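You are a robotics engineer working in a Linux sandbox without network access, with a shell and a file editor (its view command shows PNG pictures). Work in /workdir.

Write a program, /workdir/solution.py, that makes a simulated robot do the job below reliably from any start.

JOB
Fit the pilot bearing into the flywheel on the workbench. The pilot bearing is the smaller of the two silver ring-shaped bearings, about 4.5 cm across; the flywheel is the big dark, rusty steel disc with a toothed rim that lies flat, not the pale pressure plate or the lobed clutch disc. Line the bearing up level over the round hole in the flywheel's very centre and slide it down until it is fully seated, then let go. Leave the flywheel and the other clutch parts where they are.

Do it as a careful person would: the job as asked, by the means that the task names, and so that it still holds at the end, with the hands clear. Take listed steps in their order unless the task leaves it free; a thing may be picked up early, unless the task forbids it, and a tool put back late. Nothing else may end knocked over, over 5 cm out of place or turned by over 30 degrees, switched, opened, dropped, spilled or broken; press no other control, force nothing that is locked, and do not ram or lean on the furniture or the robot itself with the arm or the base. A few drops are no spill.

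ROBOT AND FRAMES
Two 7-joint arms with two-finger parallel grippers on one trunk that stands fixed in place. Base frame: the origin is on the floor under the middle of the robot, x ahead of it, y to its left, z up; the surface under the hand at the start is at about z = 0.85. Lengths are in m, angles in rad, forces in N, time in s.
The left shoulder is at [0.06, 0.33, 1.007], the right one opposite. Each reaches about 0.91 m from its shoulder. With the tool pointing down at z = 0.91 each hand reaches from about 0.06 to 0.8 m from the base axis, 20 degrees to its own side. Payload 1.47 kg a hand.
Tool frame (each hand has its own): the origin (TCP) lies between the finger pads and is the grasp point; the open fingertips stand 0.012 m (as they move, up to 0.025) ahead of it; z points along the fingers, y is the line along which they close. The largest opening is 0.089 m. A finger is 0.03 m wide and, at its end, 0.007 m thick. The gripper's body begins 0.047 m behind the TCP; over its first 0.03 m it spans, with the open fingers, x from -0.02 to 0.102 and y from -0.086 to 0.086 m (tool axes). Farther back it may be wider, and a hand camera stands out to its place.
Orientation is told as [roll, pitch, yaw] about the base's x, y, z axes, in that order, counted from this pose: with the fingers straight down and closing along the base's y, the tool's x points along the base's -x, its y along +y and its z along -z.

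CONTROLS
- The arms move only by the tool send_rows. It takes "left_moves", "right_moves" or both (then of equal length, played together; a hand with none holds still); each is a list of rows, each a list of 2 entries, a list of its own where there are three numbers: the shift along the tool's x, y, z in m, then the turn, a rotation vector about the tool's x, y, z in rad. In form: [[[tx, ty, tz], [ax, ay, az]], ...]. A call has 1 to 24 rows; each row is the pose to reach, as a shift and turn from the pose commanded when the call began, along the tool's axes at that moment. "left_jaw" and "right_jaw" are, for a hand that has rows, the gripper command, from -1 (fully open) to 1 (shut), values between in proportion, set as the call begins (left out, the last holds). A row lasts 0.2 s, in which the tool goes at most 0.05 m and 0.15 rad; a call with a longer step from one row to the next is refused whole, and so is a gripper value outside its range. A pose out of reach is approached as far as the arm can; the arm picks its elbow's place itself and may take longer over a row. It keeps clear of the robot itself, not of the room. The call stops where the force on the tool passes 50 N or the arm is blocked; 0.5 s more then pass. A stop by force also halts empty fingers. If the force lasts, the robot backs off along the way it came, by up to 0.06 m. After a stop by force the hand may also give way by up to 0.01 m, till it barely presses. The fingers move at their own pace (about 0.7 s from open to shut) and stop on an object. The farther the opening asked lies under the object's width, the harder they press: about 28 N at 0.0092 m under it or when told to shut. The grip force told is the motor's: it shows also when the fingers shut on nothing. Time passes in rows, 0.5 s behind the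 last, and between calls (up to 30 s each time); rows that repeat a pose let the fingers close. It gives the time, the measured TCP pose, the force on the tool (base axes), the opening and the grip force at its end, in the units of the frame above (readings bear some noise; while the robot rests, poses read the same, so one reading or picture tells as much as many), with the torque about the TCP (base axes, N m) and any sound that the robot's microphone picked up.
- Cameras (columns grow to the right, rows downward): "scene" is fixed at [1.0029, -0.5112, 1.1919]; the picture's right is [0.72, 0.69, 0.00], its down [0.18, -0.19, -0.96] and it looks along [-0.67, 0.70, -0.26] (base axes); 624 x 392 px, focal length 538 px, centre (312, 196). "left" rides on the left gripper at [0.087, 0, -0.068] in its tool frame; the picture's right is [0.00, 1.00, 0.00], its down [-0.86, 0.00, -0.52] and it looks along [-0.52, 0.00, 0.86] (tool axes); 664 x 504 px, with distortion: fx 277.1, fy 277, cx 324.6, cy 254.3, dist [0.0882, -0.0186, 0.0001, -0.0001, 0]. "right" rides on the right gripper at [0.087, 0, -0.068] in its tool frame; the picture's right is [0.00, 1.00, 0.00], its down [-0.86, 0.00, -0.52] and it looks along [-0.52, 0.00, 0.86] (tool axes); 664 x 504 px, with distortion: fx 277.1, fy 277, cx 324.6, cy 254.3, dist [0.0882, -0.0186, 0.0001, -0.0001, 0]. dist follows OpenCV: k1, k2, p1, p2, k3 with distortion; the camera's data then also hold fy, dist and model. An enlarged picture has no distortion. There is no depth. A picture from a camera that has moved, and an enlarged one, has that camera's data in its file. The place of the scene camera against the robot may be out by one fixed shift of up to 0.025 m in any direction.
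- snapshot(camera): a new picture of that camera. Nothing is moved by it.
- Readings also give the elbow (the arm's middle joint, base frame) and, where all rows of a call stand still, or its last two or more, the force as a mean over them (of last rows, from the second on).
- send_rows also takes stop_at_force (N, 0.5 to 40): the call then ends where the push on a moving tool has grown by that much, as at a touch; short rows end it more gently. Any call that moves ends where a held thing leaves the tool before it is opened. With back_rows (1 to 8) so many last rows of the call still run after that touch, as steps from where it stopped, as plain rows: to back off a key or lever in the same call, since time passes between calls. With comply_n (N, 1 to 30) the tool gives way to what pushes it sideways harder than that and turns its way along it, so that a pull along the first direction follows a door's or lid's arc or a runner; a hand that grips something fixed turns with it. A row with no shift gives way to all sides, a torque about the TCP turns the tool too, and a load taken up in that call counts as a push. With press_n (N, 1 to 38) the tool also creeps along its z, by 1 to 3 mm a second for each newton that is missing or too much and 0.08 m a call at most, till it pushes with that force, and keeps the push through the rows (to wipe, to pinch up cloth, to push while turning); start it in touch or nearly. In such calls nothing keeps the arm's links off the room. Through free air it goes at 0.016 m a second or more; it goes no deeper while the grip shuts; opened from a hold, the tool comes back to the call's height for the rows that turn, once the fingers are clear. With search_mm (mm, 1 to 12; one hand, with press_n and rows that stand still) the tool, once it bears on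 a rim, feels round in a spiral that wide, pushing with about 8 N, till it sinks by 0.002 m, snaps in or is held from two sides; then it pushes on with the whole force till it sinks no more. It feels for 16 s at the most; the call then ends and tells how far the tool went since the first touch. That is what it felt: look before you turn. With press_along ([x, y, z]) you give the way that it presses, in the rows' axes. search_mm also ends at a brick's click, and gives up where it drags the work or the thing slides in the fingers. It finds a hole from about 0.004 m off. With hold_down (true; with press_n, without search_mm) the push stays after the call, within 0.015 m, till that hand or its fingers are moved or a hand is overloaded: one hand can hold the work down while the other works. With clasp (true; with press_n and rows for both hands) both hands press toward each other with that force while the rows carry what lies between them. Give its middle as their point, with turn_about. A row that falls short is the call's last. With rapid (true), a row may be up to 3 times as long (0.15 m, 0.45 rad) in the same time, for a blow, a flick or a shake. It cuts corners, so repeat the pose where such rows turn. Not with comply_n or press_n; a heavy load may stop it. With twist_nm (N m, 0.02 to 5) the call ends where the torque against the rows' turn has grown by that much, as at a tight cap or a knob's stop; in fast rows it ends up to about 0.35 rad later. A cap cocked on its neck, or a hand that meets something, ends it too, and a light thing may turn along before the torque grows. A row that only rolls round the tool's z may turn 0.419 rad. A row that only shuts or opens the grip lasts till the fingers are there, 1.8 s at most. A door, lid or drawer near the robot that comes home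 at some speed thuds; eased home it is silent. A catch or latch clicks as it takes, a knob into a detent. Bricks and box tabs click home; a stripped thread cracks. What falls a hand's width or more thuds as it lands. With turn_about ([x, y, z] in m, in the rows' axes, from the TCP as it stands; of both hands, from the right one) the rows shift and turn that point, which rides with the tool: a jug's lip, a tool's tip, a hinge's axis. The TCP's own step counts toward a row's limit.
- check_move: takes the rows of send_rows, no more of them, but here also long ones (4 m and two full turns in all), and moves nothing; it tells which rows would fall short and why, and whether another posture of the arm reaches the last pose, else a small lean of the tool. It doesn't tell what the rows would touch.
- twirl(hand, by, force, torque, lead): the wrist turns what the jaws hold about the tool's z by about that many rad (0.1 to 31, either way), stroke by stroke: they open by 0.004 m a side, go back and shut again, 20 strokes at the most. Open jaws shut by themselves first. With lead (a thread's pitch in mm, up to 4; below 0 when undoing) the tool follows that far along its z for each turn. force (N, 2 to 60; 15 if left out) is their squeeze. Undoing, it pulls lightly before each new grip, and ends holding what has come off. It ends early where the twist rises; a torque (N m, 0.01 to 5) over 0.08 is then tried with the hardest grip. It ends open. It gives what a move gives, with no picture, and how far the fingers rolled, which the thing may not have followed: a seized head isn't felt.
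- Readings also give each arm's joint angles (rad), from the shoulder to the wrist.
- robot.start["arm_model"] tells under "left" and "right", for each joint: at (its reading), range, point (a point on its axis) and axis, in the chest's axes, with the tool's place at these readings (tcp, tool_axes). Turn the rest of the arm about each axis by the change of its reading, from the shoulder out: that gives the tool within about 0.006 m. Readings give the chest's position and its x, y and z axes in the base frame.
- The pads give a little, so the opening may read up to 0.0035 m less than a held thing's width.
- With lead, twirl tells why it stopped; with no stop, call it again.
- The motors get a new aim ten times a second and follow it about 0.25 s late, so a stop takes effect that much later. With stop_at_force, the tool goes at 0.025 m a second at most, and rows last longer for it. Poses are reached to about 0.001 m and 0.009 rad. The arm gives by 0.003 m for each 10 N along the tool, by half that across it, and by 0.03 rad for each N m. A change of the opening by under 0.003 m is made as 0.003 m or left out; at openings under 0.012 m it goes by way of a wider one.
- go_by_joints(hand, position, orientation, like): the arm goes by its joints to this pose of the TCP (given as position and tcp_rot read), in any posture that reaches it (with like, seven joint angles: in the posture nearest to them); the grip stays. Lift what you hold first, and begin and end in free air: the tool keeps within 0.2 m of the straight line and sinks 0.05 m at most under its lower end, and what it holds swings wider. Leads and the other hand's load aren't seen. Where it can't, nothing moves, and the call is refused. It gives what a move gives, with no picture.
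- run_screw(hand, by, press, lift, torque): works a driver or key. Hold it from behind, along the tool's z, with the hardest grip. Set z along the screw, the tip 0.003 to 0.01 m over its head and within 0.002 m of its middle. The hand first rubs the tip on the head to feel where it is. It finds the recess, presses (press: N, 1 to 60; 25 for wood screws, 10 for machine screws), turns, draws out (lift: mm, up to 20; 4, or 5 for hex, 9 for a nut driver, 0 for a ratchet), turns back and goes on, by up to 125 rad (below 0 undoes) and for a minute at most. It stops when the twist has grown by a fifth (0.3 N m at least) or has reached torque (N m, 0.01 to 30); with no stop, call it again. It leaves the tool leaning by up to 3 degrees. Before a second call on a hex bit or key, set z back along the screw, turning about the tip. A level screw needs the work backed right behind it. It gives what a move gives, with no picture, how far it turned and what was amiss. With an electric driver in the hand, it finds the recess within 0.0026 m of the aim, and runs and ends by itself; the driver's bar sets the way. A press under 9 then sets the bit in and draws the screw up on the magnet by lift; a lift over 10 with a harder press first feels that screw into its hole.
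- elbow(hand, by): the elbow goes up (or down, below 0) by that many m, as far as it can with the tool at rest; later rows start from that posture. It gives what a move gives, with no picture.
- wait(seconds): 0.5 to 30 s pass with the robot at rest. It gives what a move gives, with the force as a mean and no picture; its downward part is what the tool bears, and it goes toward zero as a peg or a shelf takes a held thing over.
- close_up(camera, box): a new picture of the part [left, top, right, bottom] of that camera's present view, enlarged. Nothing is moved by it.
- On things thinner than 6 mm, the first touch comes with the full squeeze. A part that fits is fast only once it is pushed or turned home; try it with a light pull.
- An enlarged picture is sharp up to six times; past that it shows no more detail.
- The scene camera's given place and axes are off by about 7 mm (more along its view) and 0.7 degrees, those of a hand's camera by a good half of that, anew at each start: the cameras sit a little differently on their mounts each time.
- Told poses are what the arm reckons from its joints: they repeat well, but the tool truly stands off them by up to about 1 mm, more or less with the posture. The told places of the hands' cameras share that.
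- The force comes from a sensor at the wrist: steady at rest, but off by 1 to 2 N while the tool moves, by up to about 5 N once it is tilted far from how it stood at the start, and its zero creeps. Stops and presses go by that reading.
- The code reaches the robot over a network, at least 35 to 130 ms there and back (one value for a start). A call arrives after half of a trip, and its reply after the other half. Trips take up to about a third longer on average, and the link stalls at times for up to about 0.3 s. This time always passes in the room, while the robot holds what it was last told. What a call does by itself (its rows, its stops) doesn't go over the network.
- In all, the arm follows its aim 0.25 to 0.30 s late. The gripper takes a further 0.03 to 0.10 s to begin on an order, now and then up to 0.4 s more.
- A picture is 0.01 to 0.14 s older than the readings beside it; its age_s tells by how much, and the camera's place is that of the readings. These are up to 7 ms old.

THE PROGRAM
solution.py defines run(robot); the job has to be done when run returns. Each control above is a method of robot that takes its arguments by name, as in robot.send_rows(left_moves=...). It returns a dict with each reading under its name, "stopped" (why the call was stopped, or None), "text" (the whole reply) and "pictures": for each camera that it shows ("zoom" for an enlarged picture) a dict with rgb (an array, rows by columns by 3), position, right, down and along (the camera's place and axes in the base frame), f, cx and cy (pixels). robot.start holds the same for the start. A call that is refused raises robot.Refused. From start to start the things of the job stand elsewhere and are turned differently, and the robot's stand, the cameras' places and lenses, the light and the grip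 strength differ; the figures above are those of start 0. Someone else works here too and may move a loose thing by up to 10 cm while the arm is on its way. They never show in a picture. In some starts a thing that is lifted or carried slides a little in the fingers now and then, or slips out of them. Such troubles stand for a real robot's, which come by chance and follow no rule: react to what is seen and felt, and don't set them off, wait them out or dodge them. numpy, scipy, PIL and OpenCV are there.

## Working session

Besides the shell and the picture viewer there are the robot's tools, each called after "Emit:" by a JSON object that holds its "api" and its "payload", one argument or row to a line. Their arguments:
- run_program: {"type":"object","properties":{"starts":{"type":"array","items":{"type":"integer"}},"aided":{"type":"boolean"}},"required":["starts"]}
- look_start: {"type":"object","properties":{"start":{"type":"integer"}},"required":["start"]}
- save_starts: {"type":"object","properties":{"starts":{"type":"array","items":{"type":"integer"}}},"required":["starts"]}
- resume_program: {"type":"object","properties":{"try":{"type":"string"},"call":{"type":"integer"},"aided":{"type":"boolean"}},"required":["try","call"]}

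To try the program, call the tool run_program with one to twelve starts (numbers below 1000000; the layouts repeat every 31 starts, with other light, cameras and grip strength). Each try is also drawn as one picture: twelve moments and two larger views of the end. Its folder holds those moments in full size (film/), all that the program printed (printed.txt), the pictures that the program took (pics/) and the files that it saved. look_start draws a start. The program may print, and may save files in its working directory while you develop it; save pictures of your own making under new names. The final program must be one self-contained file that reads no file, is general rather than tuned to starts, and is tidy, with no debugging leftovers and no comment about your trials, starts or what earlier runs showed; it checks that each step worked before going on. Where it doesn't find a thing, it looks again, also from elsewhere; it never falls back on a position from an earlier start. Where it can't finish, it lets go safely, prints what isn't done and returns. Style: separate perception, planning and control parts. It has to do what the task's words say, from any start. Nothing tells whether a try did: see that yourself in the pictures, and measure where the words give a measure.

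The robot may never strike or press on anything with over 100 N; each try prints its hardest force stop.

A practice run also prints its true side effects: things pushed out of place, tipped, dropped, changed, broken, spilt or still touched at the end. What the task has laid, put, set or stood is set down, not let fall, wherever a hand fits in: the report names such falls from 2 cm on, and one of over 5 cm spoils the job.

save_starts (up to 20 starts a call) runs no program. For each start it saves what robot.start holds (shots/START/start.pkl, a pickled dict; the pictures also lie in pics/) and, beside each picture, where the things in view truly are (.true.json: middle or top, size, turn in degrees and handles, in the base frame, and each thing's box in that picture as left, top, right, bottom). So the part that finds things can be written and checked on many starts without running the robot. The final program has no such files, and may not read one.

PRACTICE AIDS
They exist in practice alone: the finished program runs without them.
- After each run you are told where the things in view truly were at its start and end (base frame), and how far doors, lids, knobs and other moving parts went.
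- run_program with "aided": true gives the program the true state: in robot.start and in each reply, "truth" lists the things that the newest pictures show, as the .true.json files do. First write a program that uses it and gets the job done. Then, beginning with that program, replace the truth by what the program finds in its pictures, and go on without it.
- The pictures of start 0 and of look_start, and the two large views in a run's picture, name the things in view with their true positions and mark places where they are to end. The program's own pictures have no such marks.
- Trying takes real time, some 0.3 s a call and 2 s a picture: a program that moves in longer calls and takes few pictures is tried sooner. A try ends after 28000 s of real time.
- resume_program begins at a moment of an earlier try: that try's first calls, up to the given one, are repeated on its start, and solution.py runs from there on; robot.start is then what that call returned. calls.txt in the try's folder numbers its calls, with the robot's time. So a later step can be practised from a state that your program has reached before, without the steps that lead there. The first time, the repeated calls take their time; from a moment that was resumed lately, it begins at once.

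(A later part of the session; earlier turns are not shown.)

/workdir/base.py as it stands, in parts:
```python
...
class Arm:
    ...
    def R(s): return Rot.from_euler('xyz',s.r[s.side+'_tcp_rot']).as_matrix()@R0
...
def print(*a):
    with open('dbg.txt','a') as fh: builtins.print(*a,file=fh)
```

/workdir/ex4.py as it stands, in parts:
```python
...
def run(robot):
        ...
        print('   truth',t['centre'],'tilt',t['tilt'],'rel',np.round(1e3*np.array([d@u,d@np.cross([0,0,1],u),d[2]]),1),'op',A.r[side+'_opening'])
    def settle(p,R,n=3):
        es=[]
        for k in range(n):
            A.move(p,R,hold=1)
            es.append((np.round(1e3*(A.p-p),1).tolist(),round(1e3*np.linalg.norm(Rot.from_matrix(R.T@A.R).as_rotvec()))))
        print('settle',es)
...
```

Emit:
{"api": "run_program", "payload": {
  "starts": [1,2],
  "aided": true
}}

```text
start 1: the program ran to its end; ended at 50 s after 39 calls; force stops 0; side effects: none; picture: runs/008_start1/film.png
truly, at the start (base frame, m): pilot bearing middle [0.535, 0.075, 0.855], turned -13.0 degrees; flywheel's centre bore top [0.741, -0.046, 0.857], turned -90.0 degrees; cover bolt middle [0.62, -0.014, 0.884], turned -90.0 degrees; cover bolt middle [0.653, -0.134, 0.884], turned -90.0 degrees; plastic tag middle [0.63, -0.085, 0.851], turned -90.0 degrees; small washer middle [0.624, 0.11, 0.853], turned -90.0 degrees; black card end middle [0.665, 0.118, 0.853], turned to 0.0 degrees (shut 0.0, open 150.0); parts scale tare button middle [0.639, 0.37, 0.869], slid to -0.0 (shut 0.0, open 0.002); plastic tag middle [0.631, -0.319, 0.851], turned -90.0 degrees; purple battery pack release button middle [0.723, 0.166, 0.895], slid to -0.0 (shut 0.0, open 0.003)
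truly, at the end (base frame, m): pilot bearing middle [0.74, -0.046, 0.863], turned -34.0 degrees; flywheel's centre bore top [0.74, -0.046, 0.857], turned -90.0 degrees; flywheel middle [0.74, -0.046, 0.875], turned -90.0 degrees; cover bolt middle [0.652, -0.134, 0.884], turned -90.0 degrees; cover bolt middle [0.619, -0.013, 0.884], turned -90.0 degrees; plastic tag middle [0.63, -0.085, 0.851], turned -90.0 degrees; cardboard sheet middle [0.775, -0.137, 0.855], turned -90.0 degrees; oily cardboard middle [0.765, -0.025, 0.851], turned -90.0 degrees; cover bolt middle [0.708, 0.075, 0.884], turned -90.0 degrees; cover bolt middle [0.861, -0.078, 0.884], turned -90.0 degrees; cover bolt middle [0.829, 0.043, 0.884], turned -90.0 degrees; pressure plate middle [0.735, -0.261, 0.894], turned -90.0 degrees; flattened wiper sleeve middle [0.73, 0.116, 0.853], turned -90.0 degrees; black card end middle [0.664, 0.118, 0.853], turned to 0.0 degrees (shut 0.0, open 150.0); small washer middle [0.624, 0.11, 0.853], turned -90.0 degrees; black card end middle [0.796, 0.115, 0.853], turned to 0.0 degrees (shut 0.0, open 150.0)
truly, parts that move: black card end turns from 0 (shut) to 150 (open) degrees: 0 at the start, 0 to 0 on the way, 0 at the end; parts scale tare button slides from 0 (shut) to 2 (open) mm: -0 at the start, -0 to -0 on the way, -0 at the end; purple battery pack release button slides from 0 (shut) to 3 (open) mm: -0 at the start, -0 to -0 on the way, -0 at the end; vice jaw slides from 0 (shut) to 80 (open) mm: 0 at the start, 0 to 0 on the way, 0 at the end; vice screw bar turns from 0 (shut) to 200 (open) degrees: 0 at the start, 0 to 0 on the way, 0 at the end; black card end turns from 0 (shut) to 150 (open) degrees: 0 at the start, 0 to 0 on the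 way, 0 at the end; black card end turns from 0 (shut) to 150 (open) degrees: 0 at the start, 0 to 0 on the way, 0 at the end; black card end turns from 0 (shut) to 150 (open) degrees: 0 at the start, 0 to 0 on the way, 0 at the end

start 2: the program ran to its end; ended at 38 s after 33 calls; force stops 0; side effects: none; picture: runs/008_start2/film.png
truly, at the start (base frame, m): pilot bearing middle [0.512, 0.286, 0.855], turned -28.0 degrees; flywheel's centre bore top [0.691, 0.054, 0.857], turned -90.0 degrees; vice jaw middle [0.27, 0.76, 0.92], slid to 0.0 (shut 0.0, open 0.08); vice screw bar middle [0.195, 0.76, 0.896], turned to 0.0 degrees (shut 0.0, open 200.0); cover bolt middle [0.603, -0.034, 0.884], turned -90.0 degrees; plastic tag middle [0.58, 0.015, 0.851], turned -90.0 degrees; cover bolt middle [0.57, 0.086, 0.884], turned -90.0 degrees; plastic tag middle [0.581, -0.219, 0.851], turned -90.0 degrees; pressure plate middle [0.686, -0.161, 0.894], turned -90.0 degrees; spare cover bolt middle [0.58, 0.64, 0.863], turned -90.0 degrees; flywheel middle [0.691, 0.054, 0.875], turned -90.0 degrees; cardboard sheet middle [0.725, -0.037, 0.855], turned -90.0 degrees; terminal clamp bolt middle [0.631, -0.338, 0.861], turned to -0.0 degrees (shut 0.0, open 720.0); small washer middle [0.574, 0.21, 0.853], turned -90.0 degrees; red box flap middle [0.627, -0.34, 0.851], turned -90.0 degrees; cover bolt middle [0.659, 0.175, 0.884], turned -90.0 degrees
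truly, at the end (base frame, m): pilot bearing middle [0.691, 0.054, 0.863], turned -45.0 degrees; flywheel's centre bore top [0.691, 0.054, 0.857], turned -90.0 degrees; flywheel middle [0.691, 0.054, 0.875], turned -90.0 degrees; cover bolt middle [0.57, 0.086, 0.884], turned -90.0 degrees; cover bolt middle [0.658, 0.175, 0.884], turned -90.0 degrees; oily cardboard middle [0.715, 0.075, 0.851], turned -90.0 degrees; cover bolt middle [0.602, -0.034, 0.884], turned -90.0 degrees; plastic tag middle [0.58, 0.015, 0.851], turned -90.0 degrees; cover bolt middle [0.779, 0.143, 0.884], turned -90.0 degrees; cardboard sheet middle [0.725, -0.037, 0.855], turned -90.0 degrees; black card end middle [0.614, 0.218, 0.853], turned to 0.0 degrees (shut 0.0, open 150.0); flattened wiper sleeve middle [0.68, 0.216, 0.853], turned -90.0 degrees; small washer middle [0.574, 0.21, 0.853], turned -90.0 degrees; cover bolt middle [0.812, 0.022, 0.884], turned -90.0 degrees; purple battery pack release button middle [0.672, 0.266, 0.895], slid to -0.0 (shut 0.0, open 0.003); purple battery pack middle [0.719, 0.256, 0.878], turned -102.0 degrees
truly, parts that move: vice jaw slides from 0 (shut) to 80 (open) mm: 0 at the start, 0 to 0 on the way, 0 at the end; vice screw bar turns from 0 (shut) to 200 (open) degrees: 0 at the start, 0 to 0 on the way, 0 at the end; terminal clamp bolt turns from 0 (shut) to 720 (open) degrees: -0 at the start, -0 to -0 on the way, -0 at the end; parts scale tare button slides from 0 (shut) to 2 (open) mm: -0 at the start, -0 to -0 on the way, -0 at the end; black card end turns from 0 (shut) to 150 (open) degrees: 0 at the start, 0 to 0 on the way, 0 at the end; purple battery pack release button slides from 0 (shut) to 3 (open) mm: -0 at the start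, -0 to -0 on the way, -0 at the end; black card end turns from 0 (shut) to 150 (open) degrees: 0 at the start, 0 to 0 on the way, 0 at the end; black card end turns from 0 (shut) to 150 (open) degrees: 0 at the start, 0 to 0 on the way, 0 at the end
```

```bash
cd /workdir; for d in $(ls -d runs/* | tail -2); do echo $d; cut -c1-200 $d/dbg.txt; done
```

```text
runs/008_start1
gbj t 6.8 [0.5504, -0.1197, 1.1] [-0.002, 0.525, -2.841] F [-0.1, 0.4, -0.1] T [-0.06, -0.02, -0.01] op 0.0888 0.1 q [0.377, -0.195, 0.044, 2.072, -0.075, 0.745, 0.162] None []
survey t 8.0 [0.5793, -0.0804, 1.07] [0.0, 0.522, -2.846] F [0.0, 0.0, -0.4] T [0.01, -0.03, 0.03] op 0.0888 0.1 q [0.386, -0.037, 0.084, 1.986, -0.133, 0.681, 0.257] None []
overbore t 9.9 [0.6943, -0.0657, 0.9469] [0.005, 0.384, -2.747] F [0.2, 0.5, 0.1] T [-0.09, 0.02, 0.01] op 0.0888 0.0 q [0.332, 0.496, 0.08, 1.564, -0.066, 0.7, 0.042] None []
above t 13.1 [0.5374, 0.0772, 0.9646] [0.002, 0.379, -2.438] F [-0.2, 0.4, -0.4] T [-0.05, -0.05, 0.01] op 0.06 0.0 q [0.485, 0.288, 0.243, 1.826, -0.113, 0.658, 0.079] None []
pre t 14.4 [0.5378, 0.0768, 0.8932] [0.002, 0.384, -2.429] F [-0.1, 0.4, 0.3] T [-0.08, -0.01, 0.02] op 0.06 0.2 q [0.497, 0.382, 0.22, 1.913, -0.161, 0.473, 0.103] None []
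   truth [0.545, 0.128, 0.855] tilt 0 rel [ 44.1  34.1 -10.9] op 0.06
above t 16.0 [0.5469, 0.1305, 0.9649] [-0.003, 0.385, -2.387] F [-0.4, 0.3, 0.0] T [-0.06, -0.06, 0.01] op 0.06 0.0 q [0.546, 0.429, 0.251, 1.628, -0.154, 0.712, 0.096] None []
pre t 17.2 [0.5471, 0.1295, 0.8925] [-0.003, 0.385, -2.387] F [0.1, 0.3, -0.1] T [-0.05, -0.01, 0.02] op 0.06 0.1 q [0.559, 0.513, 0.225, 1.717, -0.192, 0.543, 0.124] None []
   truth [0.545, 0.128, 0.855] tilt 0 rel [  2.6   0.3 -10.2] op 0.06
bench 0.8506460866146064
settle [([0.8, -0.1, -0.0], 5), ([-0.6, 0.6, 0.3], 5), ([-0.4, -0.3, 0.4], 5)]
grip t 25.1 [0.5466, 0.129, 0.883] [0.0, 0.385, -2.386] F [-0.1, 0.5, -0.3] T [-0.08, -0.06, 0.02] op 0.0432 27.4 q [0.564, 0.525, 0.218, 1.728, -0.202, 0.518, 0.133] None []
   truth [0.546, 0.127, 0.856] tilt 0 rel [ 3.3 -1.   0.3] op 0.0432
   truth [0.545, 0.127, 0.915] tilt 0 rel [ 2.5 -0.3 -0. ] op 0.0432
back t 29.7 [0.6949, -0.0657, 0.9477] [-0.002, 0.386, -2.747] F [0.0, 0.1, -1.1] T [-0.02, -0.02, 0.02] op 0.0432 28.0 q [0.3, 0.497, 0.115, 1.564, -0.08, 0.698, 0.047] None []
   truth [0.693, -0.067, 0.92] tilt 0 rel [ 2.8 -0.5 -0.4] op 0.0432
settle [([0.6, 0.2, 0.5], 4), ([-0.3, -0.5, 0.2], 10), ([0.3, 0.6, -0.3], 3)]
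   truth [0.741, -0.045, 0.883] tilt 0 rel [2.8 0.5 0.3] op 0.0432
down [ 0.7388 -0.0461  0.8811] [0.2, 0.2, 1.0]
   truth [0.742, -0.045, 0.881] tilt 0 rel [ 3.4 -0.2 -0.1] op 0.0432
search [ 0.7367 -0.0465  0.8761] 10.399999999999999 [0.6, 0.5, 1.2] stopped in row 3 (right hand): it sank and bears again, or is held from two sides; the commanded pose is now the measured one ['the 
   truth [0.74, -0.046, 0.876] tilt 1 rel [ 3.2 -0.9 -0.1] op 0.0432
   truth [0.74, -0.046, 0.863] tilt 0 rel [ 55.2   0.7 -56.9] op 0.0564
runs/008_start2
gbj t 7.6 [0.5499, 0.1195, 1.0998] [0.003, 0.523, 2.843] F [-0.3, 0.1, 0.0] T [-0.04, -0.02, 0.01] op 0.0888 0.1 q [0.372, -0.195, 0.047, 2.07, -0.072, 0.747, 0.162] None []
survey t 8.9 [0.5798, 0.0802, 1.0699] [-0.005, 0.524, 2.838] F [-0.6, 0.0, 0.0] T [-0.01, -0.07, 0.02] op 0.0888 0.1 q [0.38, -0.035, 0.089, 1.984, -0.136, 0.681, 0.251] None []
overbore t 10.7 [0.6442, 0.0748, 0.9474] [0.007, 0.387, 2.733] F [-0.3, 0.0, 0.0] T [-0.01, -0.04, 0.01] op 0.0888 0.0 q [0.328, 0.33, 0.091, 1.815, -0.04, 0.613, 0.026] None []
above t 13.9 [0.5152, 0.2853, 0.9649] [-0.002, 0.384, 3.042] F [-0.5, -0.1, -0.3] T [0.0, -0.07, 0.01] op 0.0599 0.1 q [0.147, -0.274, -0.049, 2.47, -0.024, 0.56, 0.017] None []
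pre t 15.3 [0.5153, 0.2858, 0.8927] [-0.002, 0.382, 3.042] F [-0.4, -0.1, 0.0] T [0.0, -0.06, 0.02] op 0.0599 0.0 q [0.147, -0.131, -0.052, 2.569, -0.019, 0.321, 0.01] None []
   truth [0.512, 0.286, 0.855] tilt 0 rel [  1.9  -0.2 -10.4] op 0.0599
bench 0.8509389905903502
settle [([-0.6, -0.1, -0.0], 6), ([-0.1, 0.5, 0.1], 5), ([0.5, -0.7, -0.1], 5)]
grip t 22.9 [0.5143, 0.2853, 0.8831] [0.002, 0.377, 3.046] F [-0.6, -0.1, -0.2] T [0.01, -0.06, 0.02] op 0.044 27.5 q [0.147, -0.108, -0.051, 2.576, -0.014, 0.297, 0.012] None []
   truth [0.512, 0.286, 0.856] tilt 0 rel [3.  0.5 0.2] op 0.044
   truth [0.512, 0.286, 0.916] tilt 1 rel [2.9 0.2 0.1] op 0.044
back t 27.3 [0.6438, 0.0742, 0.9463] [-0.005, 0.391, 2.73] F [-0.3, -0.1, -1.0] T [-0.01, -0.05, 0.02] op 0.044 27.9 q [0.311, 0.328, 0.113, 1.822, -0.073, 0.604, 0.052] None []
   truth [0.642, 0.075, 0.919] tilt 1 rel [ 3.  -0.1  0. ] op 0.044
settle [([0.1, 0.8, 0.2], 5), ([-0.1, -0.7, -0.3], 6), ([-0.2, 0.4, 0.8], 4)]
   truth [0.691, 0.055, 0.883] tilt 0 rel [ 3.   0.7 -0.8] op 0.044
down [0.6884 0.0554 0.8768] [-0.4, 0.4, 0.5]
   truth [0.691, 0.055, 0.876] tilt 0 rel [ 2.6  0.6 -0.8] op 0.044
   truth [0.691, 0.054, 0.863] tilt 0 rel [ 57.1  -0.1 -56.5] op 0.0557
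```

```bash
cd /workdir; cat runs/008_start2/calls.txt | tr '\n' ';'; cat > ex5.py <<'E'
def run(robot):
    side='left';A=Arm(robot,side)
    def step(d,tag,n=1,hold=1,w=(0,0,0),**kw):
        p0,Rr=A.p,A.R;dd=A.R.T@np.array(d)*1e-3;ww=A.R.T@np.array(w)*1e-3
        rows=[[(dd*k/n).tolist(),(ww*k/n).tolist()] for k in range(1,n+1)];rows+=[rows[-1]]*hold
        A.r=robot.send_rows(left_moves=rows,**kw)
        print(tag,d,w,'->',np.round(1e3*(A.p-p0),1),np.round(1e3*Rot.from_matrix(A.R@Rr.T).as_rotvec()))
    step([0,0,8],'up')
    for k in range(2): step([0,0,0],'zero')
    for k in range(4): step([0.3,0,0],'plain')
    for k in range(3): step([0,-0.5,0],'plain')
    for k in range(4): step([-0.3,0,0],'stop',stop_at_force=3)
    for k in range(3): step([0,0.5,0],'stop',stop_at_force=3)
    for k in range(3): step([0,0,-2],'stop',n=2,hold=0,stop_at_force=3)
    for k in range(3): step([0,0,2],'plain',n=2,hold=0)
    for k in range(3): step([0,0,0],'rot',w=(0,5,0))
    for k in range(3): step([0,0,0],'rotstop',w=(0,-5,0),stop_at_force=3)
    for k in range(3): step([0.5,0,0],'comply',comply_n=3)
E
cat base.py ex5.py > solution.py
```

```text
1 3.4 s send_rows;2 4.4 s send_rows;3 7.6 s go_by_joints;4 8.9 s send_rows;5 9.0 s snapshot;6 10.7 s send_rows;7 10.7 s close_up;8 12.1 s send_rows;9 13.9 s send_rows;10 14.0 s snapshot;11 15.3 s send_rows;12 15.3 s close_up;13 18.2 s send_rows;14 19.2 s send_rows;15 20.2 s send_rows;16 21.3 s send_rows;17 22.9 s send_rows;18 23.0 s close_up;19 24.4 s send_rows;20 24.5 s close_up;21 27.3 s send_rows;22 27.4 s close_up;23 27.5 s close_up;24 28.8 s send_rows;25 29.8 s send_rows;26 30.8 s send_rows;27 31.8 s send_rows;28 31.9 s close_up;29 34.5 s send_rows;30 34.6 s close_up;31 36.2 s send_rows;32 37.4 s send_rows;33 37.5 s close_up;
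```

Emit:
{"api": "resume_program", "payload": {
  "try": "008_start2",
  "call": 27
}}

```text
start 2: the program ran to its end; ended at 64 s after 32 calls; force stops 0; side effects: pilot bearing is still touched; picture: runs/009_start2/film.png
truly, at the start (base frame, m): pilot bearing middle [0.512, 0.286, 0.855], turned -28.0 degrees; flywheel's centre bore top [0.691, 0.054, 0.857], turned -90.0 degrees; vice jaw middle [0.27, 0.76, 0.92], slid to 0.0 (shut 0.0, open 0.08); vice screw bar middle [0.195, 0.76, 0.896], turned to 0.0 degrees (shut 0.0, open 200.0); cover bolt middle [0.603, -0.034, 0.884], turned -90.0 degrees; plastic tag middle [0.58, 0.015, 0.851], turned -90.0 degrees; cover bolt middle [0.57, 0.086, 0.884], turned -90.0 degrees; plastic tag middle [0.581, -0.219, 0.851], turned -90.0 degrees; pressure plate middle [0.686, -0.161, 0.894], turned -90.0 degrees; spare cover bolt middle [0.58, 0.64, 0.863], turned -90.0 degrees; flywheel middle [0.691, 0.054, 0.875], turned -90.0 degrees; cardboard sheet middle [0.725, -0.037, 0.855], turned -90.0 degrees; terminal clamp bolt middle [0.631, -0.338, 0.861], turned to -0.0 degrees (shut 0.0, open 720.0); small washer middle [0.574, 0.21, 0.853], turned -90.0 degrees; red box flap middle [0.627, -0.34, 0.851], turned -90.0 degrees; cover bolt middle [0.659, 0.175, 0.884], turned -90.0 degrees
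truly, at the end (base frame, m): pilot bearing middle [0.692, 0.055, 0.89], turned -46.0 degrees; flywheel's centre bore top [0.691, 0.054, 0.857], turned -90.0 degrees; flywheel middle [0.691, 0.054, 0.875], turned -90.0 degrees; oily cardboard middle [0.715, 0.075, 0.851], turned -90.0 degrees; cardboard sheet middle [0.725, -0.037, 0.855], turned -90.0 degrees; cover bolt middle [0.812, 0.022, 0.884], turned -90.0 degrees; cover bolt middle [0.779, 0.143, 0.884], turned -90.0 degrees; cover bolt middle [0.659, 0.175, 0.884], turned -90.0 degrees; cover bolt middle [0.603, -0.034, 0.884], turned -90.0 degrees; cover bolt middle [0.57, 0.086, 0.884], turned -90.0 degrees; plastic tag middle [0.58, 0.015, 0.851], turned -90.0 degrees; flattened wiper sleeve middle [0.68, 0.216, 0.853], turned -90.0 degrees; purple padded envelope middle [0.858, 0.126, 0.966], turned -90.0 degrees; black card end middle [0.615, 0.218, 0.853], turned to 0.0 degrees (shut 0.0, open 150.0); short steel punch middle [0.82, 0.202, 0.857], turned -90.0 degrees; small washer middle [0.574, 0.21, 0.853], turned -90.0 degrees
truly, parts that move: vice jaw slides from 0 (shut) to 80 (open) mm: 0 at the start, 0 to 0 on the way, 0 at the end; vice screw bar turns from 0 (shut) to 200 (open) degrees: 0 at the start, 0 to 0 on the way, 0 at the end; terminal clamp bolt turns from 0 (shut) to 720 (open) degrees: -0 at the start, -0 to -0 on the way, -0 at the end; parts scale tare button slides from 0 (shut) to 2 (open) mm: -0 at the start, -0 to -0 on the way, -0 at the end; black card end turns from 0 (shut) to 150 (open) degrees: 0 at the start, 0 to 0 on the way, 0 at the end; purple battery pack release button slides from 0 (shut) to 3 (open) mm: -0 at the start, -0 to -0 on the way, -0 at the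 end
```

```bash
cd /workdir; for d in $(ls -d runs/* | tail -1); do echo $d; cut -c1-200 $d/dbg.txt; done
```

```text
runs/009_start2
up [0, 0, 8] (0, 0, 0) -> [-0.2  0.1  7.3] [0. 0. 0.]
zero [0, 0, 0] (0, 0, 0) -> [0.  0.  0.1] [0. 0. 0.]
zero [0, 0, 0] (0, 0, 0) -> [0. 0. 0.] [0. 0. 0.]
plain [0.3, 0, 0] (0, 0, 0) -> [ 0.8  0.6 -0.1] [0. 0. 0.]
plain [0.3, 0, 0] (0, 0, 0) -> [ 0.  -0.1  0. ] [0. 0. 0.]
plain [0.3, 0, 0] (0, 0, 0) -> [0. 0. 0.] [0. 0. 0.]
plain [0.3, 0, 0] (0, 0, 0) -> [ 0.9 -0.5 -0.1] [0. 0. 0.]
plain [0, -0.5, 0] (0, 0, 0) -> [ 0.3 -0.1  0.2] [0. 0. 0.]
plain [0, -0.5, 0] (0, 0, 0) -> [-0.2 -1.3 -0.2] [0. 0. 0.]
plain [0, -0.5, 0] (0, 0, 0) -> [ 0.  -0.1  0.1] [0. 0. 0.]
stop [-0.3, 0, 0] (0, 0, 0) -> [0. 0. 0.] [0. 0. 0.]
stop [-0.3, 0, 0] (0, 0, 0) -> [0. 0. 0.] [0. 0. 0.]
stop [-0.3, 0, 0] (0, 0, 0) -> [-1.3 -0.5 -0.2] [0. 0. 0.]
stop [-0.3, 0, 0] (0, 0, 0) -> [ 0.1  0.1 -0.1] [0. 0. 0.]
stop [0, 0.5, 0] (0, 0, 0) -> [-0.4  1.4  0.8] [0. 0. 0.]
stop [0, 0.5, 0] (0, 0, 0) -> [ 0.  -0.1 -0.1] [0. 0. 0.]
stop [0, 0.5, 0] (0, 0, 0) -> [-0.1  0.9 -0.4] [0. 0. 0.]
stop [0, 0, -2] (0, 0, 0) -> [ 0.  -0.3 -2.2] [0. 0. 0.]
stop [0, 0, -2] (0, 0, 0) -> [ 0.2  0.1 -1.3] [0. 0. 0.]
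stop [0, 0, -2] (0, 0, 0) -> [ 0.3 -0.2 -3.1] [0. 0. 0.]
plain [0, 0, 2] (0, 0, 0) -> [-0.1  0.   2.5] [0. 0. 0.]
plain [0, 0, 2] (0, 0, 0) -> [0.1 0.2 1.8] [0. 0. 0.]
plain [0, 0, 2] (0, 0, 0) -> [-0.1 -0.1  2.3] [0. 0. 0.]
rot [0, 0, 0] (0, 5, 0) -> [-0.1  0.  -0.1] [0. 0. 0.]
rot [0, 0, 0] (0, 5, 0) -> [0.  0.  0.6] [-3. 10. -1.]
rot [0, 0, 0] (0, 5, 0) -> [ 0.1  0.  -0.3] [ 2. -1.  1.]
rotstop [0, 0, 0] (0, -5, 0) -> [ 0.  -0.1  0.1] [0. 0. 0.]
rotstop [0, 0, 0] (0, -5, 0) -> [-0.1  0.1 -0.3] [  3. -10.   2.]
rotstop [0, 0, 0] (0, -5, 0) -> [ 0.  -0.1  0. ] [-2.  1. -1.]
comply [0.5, 0, 0] (0, 0, 0) -> [0. 0. 0.] [0. 0. 0.]
comply [0.5, 0, 0] (0, 0, 0) -> [ 1.1  0.3 -0.2] [0. 0. 0.]
comply [0.5, 0, 0] (0, 0, 0) -> [ 0.  -0.1  0. ] [0. 0. 0.]
```

```bash
cd /workdir; sed -i 's/def settle(p,R,n=3)/def settle(p,R,n=1)/' ex4.py; cat base.py ex4.py > solution.py
```

```text
(no output)
```

Emit:
{"api": "run_program", "payload": {
  "starts": [4,5,6,9,18,23,25,29],
  "aided": true
}}

```text
start 4: the program ran to its end; ended at 35 s after 29 calls; force stops 0; side effects: none; picture: runs/010_start4/film.png
truly, at the start (base frame, m): pilot bearing middle [0.548, 0.003, 0.855], turned -162.0 degrees; flywheel's centre bore top [0.791, 0.054, 0.857], turned -90.0 degrees; plastic tag middle [0.681, -0.219, 0.851], turned -90.0 degrees; cover bolt middle [0.67, 0.086, 0.884], turned -90.0 degrees; small washer middle [0.674, 0.21, 0.853], turned -90.0 degrees; cover bolt middle [0.703, -0.034, 0.884], turned -90.0 degrees; black card end middle [0.715, 0.218, 0.853], turned to 0.0 degrees (shut 0.0, open 150.0); plastic tag middle [0.68, 0.015, 0.851], turned -90.0 degrees; terminal clamp bolt middle [0.731, -0.338, 0.861], turned to -0.0 degrees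 (shut 0.0, open 720.0); red box flap middle [0.727, -0.34, 0.851], turned -90.0 degrees; pressure plate middle [0.786, -0.161, 0.894], turned -90.0 degrees; cover bolt middle [0.759, 0.175, 0.884], turned -90.0 degrees; battery terminal clamp middle [0.732, -0.358, 0.859], turned -98.0 degrees; round cream release button middle [0.774, -0.336, 0.9], slid to -0.0 (shut 0.0, open 0.004); purple battery pack release button middle [0.773, 0.266, 0.895], slid to -0.0 (shut 0.0, open 0.003); flattened wiper sleeve middle [0.781, 0.216, 0.853], turned -90.0 degrees
truly, at the end (base frame, m): pilot bearing middle [0.79, 0.054, 0.863], turned -145.0 degrees; flywheel's centre bore top [0.791, 0.054, 0.857], turned -90.0 degrees; flywheel middle [0.791, 0.054, 0.875], turned -90.0 degrees; cover bolt middle [0.67, 0.086, 0.884], turned -90.0 degrees; cover bolt middle [0.758, 0.175, 0.884], turned -90.0 degrees; cover bolt middle [0.702, -0.034, 0.884], turned -90.0 degrees; oily cardboard middle [0.815, 0.075, 0.851], turned -90.0 degrees; plastic tag middle [0.68, 0.015, 0.851], turned -90.0 degrees; cover bolt middle [0.879, 0.142, 0.884], turned -90.0 degrees; cardboard sheet middle [0.825, -0.037, 0.855], turned -90.0 degrees; black card end middle [0.714, 0.218, 0.853], turned to 0.0 degrees (shut 0.0, open 150.0); flattened wiper sleeve middle [0.78, 0.216, 0.853], turned -90.0 degrees; small washer middle [0.674, 0.21, 0.853], turned -90.0 degrees; purple battery pack middle [0.819, 0.256, 0.878], turned -102.0 degrees; pressure plate middle [0.785, -0.161, 0.894], turned -90.0 degrees; clutch disc middle [0.968, -0.062, 0.951], turned -91.0 degrees
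truly, parts that move: black card end turns from 0 (shut) to 150 (open) degrees: 0 at the start, 0 to 0 on the way, 0 at the end; terminal clamp bolt turns from 0 (shut) to 720 (open) degrees: -0 at the start, -0 to -0 on the way, -0 at the end; round cream release button slides from 0 (shut) to 4 (open) mm: -0 at the start, -0 to -0 on the way, -0 at the end; purple battery pack release button slides from 0 (shut) to 3 (open) mm: -0 at the start, -0 to -0 on the way, -0 at the end; black card end turns from 0 (shut) to 150 (open) degrees: 0 at the start, 0 to 0 on the way, 0 at the end; black card end turns from 0 (shut) to 150 (open) degrees: 0 at the start, 0 to 0 on the way, 0 at the end

start 5: the program ran to its end; ended at 41 s after 31 calls; force stops 0; side effects: none; picture: runs/010_start5/film.png
truly, at the start (base frame, m): pilot bearing middle [0.426, 0.003, 0.855], turned -89.0 degrees; flywheel's centre bore top [0.791, -0.046, 0.857], turned -90.0 degrees; cover bolt middle [0.67, -0.014, 0.884], turned -90.0 degrees; cover bolt middle [0.703, -0.134, 0.884], turned -90.0 degrees; plastic tag middle [0.68, -0.085, 0.851], turned -90.0 degrees; small washer middle [0.674, 0.11, 0.853], turned -90.0 degrees; plastic tag middle [0.681, -0.319, 0.851], turned -90.0 degrees
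truly, at the end (base frame, m): pilot bearing middle [0.79, -0.046, 0.863], turned -107.0 degrees; flywheel's centre bore top [0.79, -0.046, 0.857], turned -90.0 degrees; flywheel middle [0.79, -0.046, 0.875], turned -90.0 degrees; cover bolt middle [0.702, -0.134, 0.884], turned -90.0 degrees; cover bolt middle [0.67, -0.013, 0.884], turned -90.0 degrees; plastic tag middle [0.68, -0.085, 0.851], turned -90.0 degrees; cardboard sheet middle [0.825, -0.137, 0.855], turned -90.0 degrees; oily cardboard middle [0.815, -0.025, 0.851], turned -90.0 degrees; cover bolt middle [0.758, 0.075, 0.884], turned -90.0 degrees; cover bolt middle [0.911, -0.078, 0.884], turned -90.0 degrees; cover bolt middle [0.879, 0.043, 0.884], turned -90.0 degrees; pressure plate middle [0.785, -0.261, 0.894], turned -90.0 degrees; flattened wiper sleeve middle [0.78, 0.117, 0.853], turned -90.0 degrees; black card end middle [0.714, 0.118, 0.853], turned to 0.0 degrees (shut 0.0, open 150.0); small washer middle [0.674, 0.11, 0.853], turned -90.0 degrees; black card end middle [0.846, 0.115, 0.853], turned to 0.0 degrees (shut 0.0, open 150.0)
truly, parts that move: vice jaw slides from 0 (shut) to 80 (open) mm: 0 at the start, 0 to 0 on the way, 0 at the end; vice screw bar turns from 0 (shut) to 200 (open) degrees: 0 at the start, 0 to 0 on the way, 0 at the end; black card end turns from 0 (shut) to 150 (open) degrees: 0 at the start, 0 to 0 on the way, 0 at the end; black card end turns from 0 (shut) to 150 (open) degrees: 0 at the start, 0 to 0 on the way, 0 at the end; black card end turns from 0 (shut) to 150 (open) degrees: 0 at the start, 0 to 0 on the way, 0 at the end; purple battery pack release button slides from 0 (shut) to 3 (open) mm: -0 at the start, -0 to -0 on the way, -0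 at the end; black card end turns from 0 (shut) to 150 (open) degrees: 0 at the start, 0 to 0 on the way, 0 at the end; black card end turns from 0 (shut) to 150 (open) degrees: 0 at the start, 0 to 0 on the way, 0 at the end

start 6: the program ran to its end; ended at 38 s after 31 calls; force stops 0; side effects: none; picture: runs/010_start6/film.png
truly, at the start (base frame, m): pilot bearing middle [0.388, 0.258, 0.855], turned 57.0 degrees; flywheel's centre bore top [0.741, 0.054, 0.857], turned -90.0 degrees; cover bolt middle [0.62, 0.086, 0.884], turned -90.0 degrees; cover bolt middle [0.653, -0.034, 0.884], turned -90.0 degrees; plastic tag middle [0.63, 0.015, 0.851], turned -90.0 degrees; plastic tag middle [0.631, -0.219, 0.851], turned -90.0 degrees; small washer middle [0.624, 0.21, 0.853], turned -90.0 degrees; pressure plate middle [0.736, -0.161, 0.894], turned -90.0 degrees; parts scale tare button middle [0.639, 0.47, 0.869], slid to -0.0 (shut 0.0, open 0.002); flywheel middle [0.741, 0.054, 0.875], turned -90.0 degrees; cover bolt middle [0.709, 0.175, 0.884], turned -90.0 degrees; black card end middle [0.665, 0.218, 0.853], turned to 0.0 degrees (shut 0.0, open 150.0); purple battery pack release button middle [0.723, 0.266, 0.895], slid to -0.0 (shut 0.0, open 0.003); cardboard sheet middle [0.775, -0.037, 0.855], turned -90.0 degrees
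truly, at the end (base frame, m): pilot bearing middle [0.74, 0.054, 0.863], turned 48.0 degrees; flywheel's centre bore top [0.741, 0.054, 0.857], turned -90.0 degrees; flywheel middle [0.741, 0.054, 0.875], turned -90.0 degrees; cover bolt middle [0.62, 0.086, 0.884], turned -90.0 degrees; cover bolt middle [0.708, 0.175, 0.884], turned -90.0 degrees; cover bolt middle [0.652, -0.034, 0.884], turned -90.0 degrees; oily cardboard middle [0.765, 0.075, 0.851], turned -90.0 degrees; plastic tag middle [0.63, 0.015, 0.851], turned -90.0 degrees; cover bolt middle [0.829, 0.142, 0.884], turned -90.0 degrees; cardboard sheet middle [0.775, -0.037, 0.855], turned -90.0 degrees; black card end middle [0.664, 0.218, 0.853], turned to 0.0 degrees (shut 0.0, open 150.0); cover bolt middle [0.861, 0.022, 0.884], turned -90.0 degrees; black card end middle [0.796, 0.215, 0.853], turned to 0.0 degrees (shut 0.0, open 150.0); purple battery pack release button middle [0.722, 0.266, 0.895], slid to -0.0 (shut 0.0, open 0.003); purple battery pack middle [0.769, 0.256, 0.878], turned -102.0 degrees; purple padded envelope middle [0.908, 0.125, 0.966], turned -91.0 degrees
truly, parts that move: parts scale tare button slides from 0 (shut) to 2 (open) mm: -0 at the start, -0 to -0 on the way, -0 at the end; black card end turns from 0 (shut) to 150 (open) degrees: 0 at the start, 0 to 0 on the way, 0 at the end; purple battery pack release button slides from 0 (shut) to 3 (open) mm: -0 at the start, -0 to -0 on the way, -0 at the end; black card end turns from 0 (shut) to 150 (open) degrees: 0 at the start, 0 to 0 on the way, 0 at the end; black card end turns from 0 (shut) to 150 (open) degrees: 0 at the start, 0 to 0 on the way, 0 at the end

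start 9: the program ran to its end; ended at 42 s after 31 calls; force stops 0; side effects: none; picture: runs/010_start9/film.png
truly, at the start (base frame, m): pilot bearing middle [0.399, -0.021, 0.855], turned -45.0 degrees; flywheel's centre bore top [0.691, -0.046, 0.857], turned -90.0 degrees; small washer middle [0.574, 0.11, 0.853], turned -90.0 degrees; cover bolt middle [0.603, -0.134, 0.884], turned -90.0 degrees; cover bolt middle [0.57, -0.014, 0.884], turned -90.0 degrees; plastic tag middle [0.58, -0.085, 0.851], turned -90.0 degrees; black card end middle [0.615, 0.118, 0.853], turned to 0.0 degrees (shut 0.0, open 150.0); plastic tag middle [0.581, -0.319, 0.851], turned -90.0 degrees; purple battery pack release button middle [0.673, 0.166, 0.895], slid to -0.0 (shut 0.0, open 0.003); cover bolt middle [0.659, 0.075, 0.884], turned -90.0 degrees; pressure plate middle [0.686, -0.261, 0.894], turned -90.0 degrees; flattened wiper sleeve middle [0.68, 0.116, 0.853], turned -90.0 degrees; purple battery pack middle [0.719, 0.156, 0.878], turned -102.0 degrees; flywheel middle [0.691, -0.046, 0.875], turned -90.0 degrees
truly, at the end (base frame, m): pilot bearing middle [0.691, -0.046, 0.863], turned -57.0 degrees; flywheel's centre bore top [0.691, -0.046, 0.857], turned -90.0 degrees; flywheel middle [0.691, -0.046, 0.875], turned -90.0 degrees; cover bolt middle [0.602, -0.134, 0.884], turned -90.0 degrees; cover bolt middle [0.57, -0.013, 0.884], turned -90.0 degrees; plastic tag middle [0.58, -0.085, 0.851], turned -90.0 degrees; cardboard sheet middle [0.725, -0.137, 0.855], turned -90.0 degrees; oily cardboard middle [0.715, -0.025, 0.851], turned -90.0 degrees; cover bolt middle [0.658, 0.075, 0.884], turned -90.0 degrees; cover bolt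 middle [0.811, -0.078, 0.884], turned -90.0 degrees; cover bolt middle [0.779, 0.043, 0.884], turned -90.0 degrees; pressure plate middle [0.685, -0.261, 0.894], turned -90.0 degrees; flattened wiper sleeve middle [0.68, 0.116, 0.853], turned -90.0 degrees; black card end middle [0.614, 0.118, 0.853], turned to 0.0 degrees (shut 0.0, open 150.0); small washer middle [0.574, 0.11, 0.853], turned -90.0 degrees; black card end middle [0.746, 0.115, 0.853], turned to 0.0 degrees (shut 0.0, open 150.0)
truly, parts that move: black card end turns from 0 (shut) to 150 (open) degrees: 0 at the start, 0 to 0 on the way, 0 at the end; purple battery pack release button slides from 0 (shut) to 3 (open) mm: -0 at the start, -0 to -0 on the way, -0 at the end; black card end turns from 0 (shut) to 150 (open) degrees: 0 at the start, 0 to 0 on the way, 0 at the end; black card end turns from 0 (shut) to 150 (open) degrees: 0 at the start, 0 to 0 on the way, 0 at the end; black card end turns from 0 (shut) to 150 (open) degrees: 0 at the start, 0 to 0 on the way, 0 at the end; black card end turns from 0 (shut) to 150 (open) degrees: 0 at the start, 0 to 0 on the way, 0 at the end

start 18: the program ran to its end; ended at 36 s after 29 calls; force stops 0; side effects: none; picture: runs/010_start18/film.png
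truly, at the start (base frame, m): pilot bearing middle [0.389, -0.218, 0.855], turned 61.0 degrees; flywheel's centre bore top [0.741, 0.004, 0.857], turned -90.0 degrees; cover bolt middle [0.62, 0.036, 0.884], turned -90.0 degrees; plastic tag middle [0.631, -0.269, 0.851], turned -90.0 degrees; small washer middle [0.624, 0.16, 0.853], turned -90.0 degrees; plastic tag middle [0.63, -0.035, 0.851], turned -90.0 degrees; cover bolt middle [0.653, -0.084, 0.884], turned -90.0 degrees; black card end middle [0.665, 0.168, 0.853], turned to 0.0 degrees (shut 0.0, open 150.0); terminal clamp bolt middle [0.681, -0.388, 0.861], turned to -0.0 degrees (shut 0.0, open 720.0); cover bolt middle [0.709, 0.125, 0.884], turned -90.0 degrees; red box flap middle [0.677, -0.39, 0.851], turned -90.0 degrees; battery terminal clamp middle [0.682, -0.408, 0.859], turned -98.0 degrees; pressure plate middle [0.736, -0.211, 0.894], turned -90.0 degrees; round cream release button middle [0.724, -0.386, 0.9], slid to -0.0 (shut 0.0, open 0.004); purple battery pack release button middle [0.723, 0.216, 0.895], slid to -0.0 (shut 0.0, open 0.003); flywheel middle [0.741, 0.004, 0.875], turned -90.0 degrees
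truly, at the end (base frame, m): pilot bearing middle [0.741, 0.004, 0.863], turned 97.0 degrees; flywheel's centre bore top [0.741, 0.004, 0.857], turned -90.0 degrees; flywheel middle [0.741, 0.004, 0.875], turned -90.0 degrees; cover bolt middle [0.62, 0.036, 0.884], turned -90.0 degrees; cover bolt middle [0.709, 0.125, 0.884], turned -90.0 degrees; oily cardboard middle [0.765, 0.025, 0.851], turned -90.0 degrees; cover bolt middle [0.652, -0.084, 0.884], turned -90.0 degrees; plastic tag middle [0.63, -0.035, 0.851], turned -90.0 degrees; cover bolt middle [0.829, 0.092, 0.884], turned -90.0 degrees; cardboard sheet middle [0.775, -0.087, 0.855], turned -90.0 degrees; flattened wiper sleeve middle [0.73, 0.166, 0.853], turned -90.0 degrees; black card end middle [0.664, 0.168, 0.853], turned to 0.0 degrees (shut 0.0, open 150.0); small washer middle [0.624, 0.16, 0.853], turned -90.0 degrees; purple battery pack release button middle [0.723, 0.216, 0.895], slid to -0.0 (shut 0.0, open 0.003); purple battery pack middle [0.769, 0.206, 0.878], turned -102.0 degrees; purple padded envelope middle [0.908, 0.076, 0.966], turned -91.0 degrees
truly, parts that move: black card end turns from 0 (shut) to 150 (open) degrees: 0 at the start, 0 to 0 on the way, 0 at the end; terminal clamp bolt turns from 0 (shut) to 720 (open) degrees: -0 at the start, -0 to -0 on the way, -0 at the end; round cream release button slides from 0 (shut) to 4 (open) mm: -0 at the start, -0 to -0 on the way, -0 at the end; purple battery pack release button slides from 0 (shut) to 3 (open) mm: -0 at the start, -0 to -0 on the way, -0 at the end; black card end turns from 0 (shut) to 150 (open) degrees: 0 at the start, 0 to 0 on the way, 0 at the end; black card end turns from 0 (shut) to 150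 (open) degrees: 0 at the start, 0 to 0 on the way, 0 at the end; parts scale tare button slides from 0 (shut) to 2 (open) mm: -0 at the start, -0 to -0 on the way, -0 at the end

start 23: the program ran to its end; ended at 26 s after 21 calls; force stops 0; side effects: none; picture: runs/010_start23/film.png
truly, at the start (base frame, m): pilot bearing middle [0.56, -0.11, 0.855], turned -95.0 degrees; flywheel's centre bore top [0.741, 0.054, 0.857], turned -90.0 degrees; cover bolt middle [0.62, 0.086, 0.884], turned -90.0 degrees; small washer middle [0.624, 0.21, 0.853], turned -90.0 degrees; plastic tag middle [0.63, 0.015, 0.851], turned -90.0 degrees; cover bolt middle [0.653, -0.034, 0.884], turned -90.0 degrees; black card end middle [0.665, 0.218, 0.853], turned to 0.0 degrees (shut 0.0, open 150.0); cover bolt middle [0.709, 0.175, 0.884], turned -90.0 degrees; plastic tag middle [0.631, -0.219, 0.851], turned -90.0 degrees; purple battery pack release button middle [0.723, 0.266, 0.895], slid to -0.0 (shut 0.0, open 0.003); flywheel middle [0.741, 0.054, 0.875], turned -90.0 degrees; flattened wiper sleeve middle [0.73, 0.216, 0.853], turned -90.0 degrees
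truly, at the end (base frame, m): pilot bearing middle [0.563, -0.107, 0.855], turned -95.0 degrees; flywheel's centre bore top [0.741, 0.054, 0.857], turned -90.0 degrees; flywheel middle [0.741, 0.054, 0.875], turned -90.0 degrees; cover bolt middle [0.62, 0.086, 0.884], turned -90.0 degrees; cover bolt middle [0.709, 0.175, 0.884], turned -90.0 degrees; cover bolt middle [0.653, -0.034, 0.884], turned -90.0 degrees; plastic tag middle [0.63, 0.015, 0.851], turned -90.0 degrees; oily cardboard middle [0.765, 0.075, 0.851], turned -90.0 degrees; cover bolt middle [0.829, 0.143, 0.884], turned -90.0 degrees; cardboard sheet middle [0.775, -0.037, 0.855], turned -90.0 degrees; black card end middle [0.664, 0.218, 0.853], turned to 0.0 degrees (shut 0.0, open 150.0); flattened wiper sleeve middle [0.73, 0.216, 0.853], turned -90.0 degrees; small washer middle [0.624, 0.21, 0.853], turned -90.0 degrees; black card end middle [0.797, 0.215, 0.853], turned to 0.0 degrees (shut 0.0, open 150.0); purple battery pack release button middle [0.723, 0.266, 0.895], slid to -0.0 (shut 0.0, open 0.003); purple battery pack middle [0.769, 0.256, 0.878], turned -102.0 degrees
truly, parts that move: black card end turns from 0 (shut) to 150 (open) degrees: 0 at the start, 0 to 0 on the way, 0 at the end; purple battery pack release button slides from 0 (shut) to 3 (open) mm: -0 at the start, -0 to -0 on the way, -0 at the end; black card end turns from 0 (shut) to 150 (open) degrees: 0 at the start, 0 to 0 on the way, 0 at the end; black card end turns from 0 (shut) to 150 (open) degrees: 0 at the start, 0 to 0 on the way, 0 at the end; terminal clamp bolt turns from 0 (shut) to 720 (open) degrees: -0 at the start, -0 to -0 on the way, -0 at the end; round cream release button slides from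 0 (shut) to 4 (open) mm: -0 at the start, -0 to -0 on the way, -0 at the end

start 25: the program ran to its end; ended at 39 s after 35 calls; force stops 0; side effects: none; picture: runs/010_start25/film.png
truly, at the start (base frame, m): pilot bearing middle [0.311, 0.084, 0.855], turned 99.0 degrees; flywheel's centre bore top [0.691, 0.054, 0.857], turned -90.0 degrees; small washer middle [0.574, 0.21, 0.853], turned -90.0 degrees; cover bolt middle [0.57, 0.086, 0.884], turned -90.0 degrees; black card end middle [0.615, 0.218, 0.853], turned to 0.0 degrees (shut 0.0, open 150.0); cover bolt middle [0.659, 0.175, 0.884], turned -90.0 degrees; purple battery pack release button middle [0.673, 0.266, 0.895], slid to -0.0 (shut 0.0, open 0.003); cover bolt middle [0.603, -0.034, 0.884], turned -90.0 degrees; plastic tag middle [0.581, -0.219, 0.851], turned -90.0 degrees; flattened wiper sleeve middle [0.681, 0.216, 0.853], turned -90.0 degrees; plastic tag middle [0.58, 0.015, 0.851], turned -90.0 degrees; parts scale tare button middle [0.589, 0.47, 0.869], slid to -0.0 (shut 0.0, open 0.002); purple battery pack middle [0.719, 0.256, 0.878], turned -102.0 degrees; pressure plate middle [0.686, -0.161, 0.894], turned -90.0 degrees; flywheel middle [0.691, 0.054, 0.875], turned -90.0 degrees; black card end middle [0.747, 0.215, 0.853], turned to 0.0 degrees (shut 0.0, open 150.0)
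truly, at the end (base frame, m): pilot bearing middle [0.69, 0.054, 0.863], turned 123.0 degrees; flywheel's centre bore top [0.691, 0.054, 0.857], turned -90.0 degrees; flywheel middle [0.691, 0.054, 0.875], turned -90.0 degrees; cover bolt middle [0.57, 0.086, 0.884], turned -90.0 degrees; cover bolt middle [0.658, 0.175, 0.884], turned -90.0 degrees; oily cardboard middle [0.715, 0.075, 0.851], turned -90.0 degrees; cover bolt middle [0.602, -0.034, 0.884], turned -90.0 degrees; plastic tag middle [0.58, 0.015, 0.851], turned -90.0 degrees; cover bolt middle [0.779, 0.142, 0.884], turned -90.0 degrees; cardboard sheet middle [0.725, -0.037, 0.855], turned -90.0 degrees; purple battery pack release button middle [0.672, 0.266, 0.895], slid to -0.0 (shut 0.0, open 0.003); purple battery pack middle [0.719, 0.256, 0.878], turned -102.0 degrees; purple padded envelope middle [0.858, 0.125, 0.966], turned -91.0 degrees; short steel punch middle [0.82, 0.201, 0.857], turned -90.0 degrees; pressure plate middle [0.685, -0.161, 0.894], turned -90.0 degrees; clutch disc middle [0.868, -0.062, 0.951], turned -89.0 degrees
truly, parts that move: black card end turns from 0 (shut) to 150 (open) degrees: 0 at the start, 0 to 0 on the way, 0 at the end; purple battery pack release button slides from 0 (shut) to 3 (open) mm: -0 at the start, -0 to -0 on the way, -0 at the end; parts scale tare button slides from 0 (shut) to 2 (open) mm: -0 at the start, -0 to -0 on the way, -0 at the end; black card end turns from 0 (shut) to 150 (open) degrees: 0 at the start, 0 to 0 on the way, 0 at the end; spare purple pack release button slides from 0 (shut) to 3 (open) mm: -0 at the start, -0 to -0 on the way, -0 at the end; black card end turns from 0 (shut) to 150 (open) degrees: 0 at the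 start, 0 to 0 on the way, 0 at the end

start 29: the program ran to its end; ended at 25 s after 21 calls; force stops 0; side effects: none; picture: runs/010_start29/film.png
truly, at the start (base frame, m): pilot bearing middle [0.344, -0.088, 0.855], turned -20.0 degrees; flywheel's centre bore top [0.741, 0.004, 0.857], turned -90.0 degrees; cover bolt middle [0.62, 0.036, 0.884], turned -90.0 degrees; plastic tag middle [0.631, -0.269, 0.851], turned -90.0 degrees; small washer middle [0.624, 0.16, 0.853], turned -90.0 degrees; cover bolt middle [0.653, -0.084, 0.884], turned -90.0 degrees; black card end middle [0.665, 0.168, 0.853], turned to 0.0 degrees (shut 0.0, open 150.0); plastic tag middle [0.63, -0.035, 0.851], turned -90.0 degrees; cover bolt middle [0.709, 0.125, 0.884], turned -90.0 degrees; pressure plate middle [0.736, -0.211, 0.894], turned -90.0 degrees; terminal clamp bolt middle [0.681, -0.388, 0.861], turned to -0.0 degrees (shut 0.0, open 720.0); red box flap middle [0.677, -0.39, 0.851], turned -90.0 degrees; battery terminal clamp middle [0.682, -0.408, 0.859], turned -98.0 degrees; purple battery pack release button middle [0.723, 0.216, 0.895], slid to -0.0 (shut 0.0, open 0.003); round cream release button middle [0.724, -0.386, 0.9], slid to -0.0 (shut 0.0, open 0.004); flattened wiper sleeve middle [0.731, 0.166, 0.853], turned -90.0 degrees
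truly, at the end (base frame, m): pilot bearing middle [0.559, -0.018, 0.855], turned -4.0 degrees; flywheel's centre bore top [0.741, 0.004, 0.857], turned -90.0 degrees; cover bolt middle [0.62, 0.036, 0.884], turned -90.0 degrees; plastic tag middle [0.63, -0.035, 0.851], turned -90.0 degrees; cover bolt middle [0.653, -0.084, 0.884], turned -90.0 degrees; flywheel middle [0.741, 0.004, 0.875], turned -90.0 degrees; cover bolt middle [0.709, 0.125, 0.884], turned -90.0 degrees; small washer middle [0.624, 0.16, 0.853], turned -90.0 degrees; black card end middle [0.665, 0.168, 0.853], turned to 0.0 degrees (shut 0.0, open 150.0); oily cardboard middle [0.765, 0.025, 0.851], turned -90.0 degrees; cardboard sheet middle [0.775, -0.087, 0.855], turned -90.0 degrees; flattened wiper sleeve middle [0.731, 0.166, 0.853], turned -90.0 degrees; pressure plate middle [0.736, -0.211, 0.894], turned -90.0 degrees; cover bolt middle [0.829, 0.092, 0.884], turned -90.0 degrees; purple battery pack middle [0.769, 0.206, 0.878], turned -102.0 degrees; plastic tag middle [0.631, -0.269, 0.851], turned -90.0 degrees
truly, parts that move: black card end turns from 0 (shut) to 150 (open) degrees: 0 at the start, 0 to 0 on the way, 0 at the end; terminal clamp bolt turns from 0 (shut) to 720 (open) degrees: -0 at the start, -0 to -0 on the way, -0 at the end; purple battery pack release button slides from 0 (shut) to 3 (open) mm: -0 at the start, -0 to -0 on the way, -0 at the end; round cream release button slides from 0 (shut) to 4 (open) mm: -0 at the start, -0 to -0 on the way, -0 at the end; parts scale tare button slides from 0 (shut) to 2 (open) mm: -0 at the start, -0 to -0 on the way, -0 at the end; black card end turns from 0 (shut) to 150 (open) degrees: 0 at the start, 0 to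 0 on the way, 0 at the end; black card end turns from 0 (shut) to 150 (open) degrees: 0 at the start, 0 to 0 on the way, 0 at the end
```

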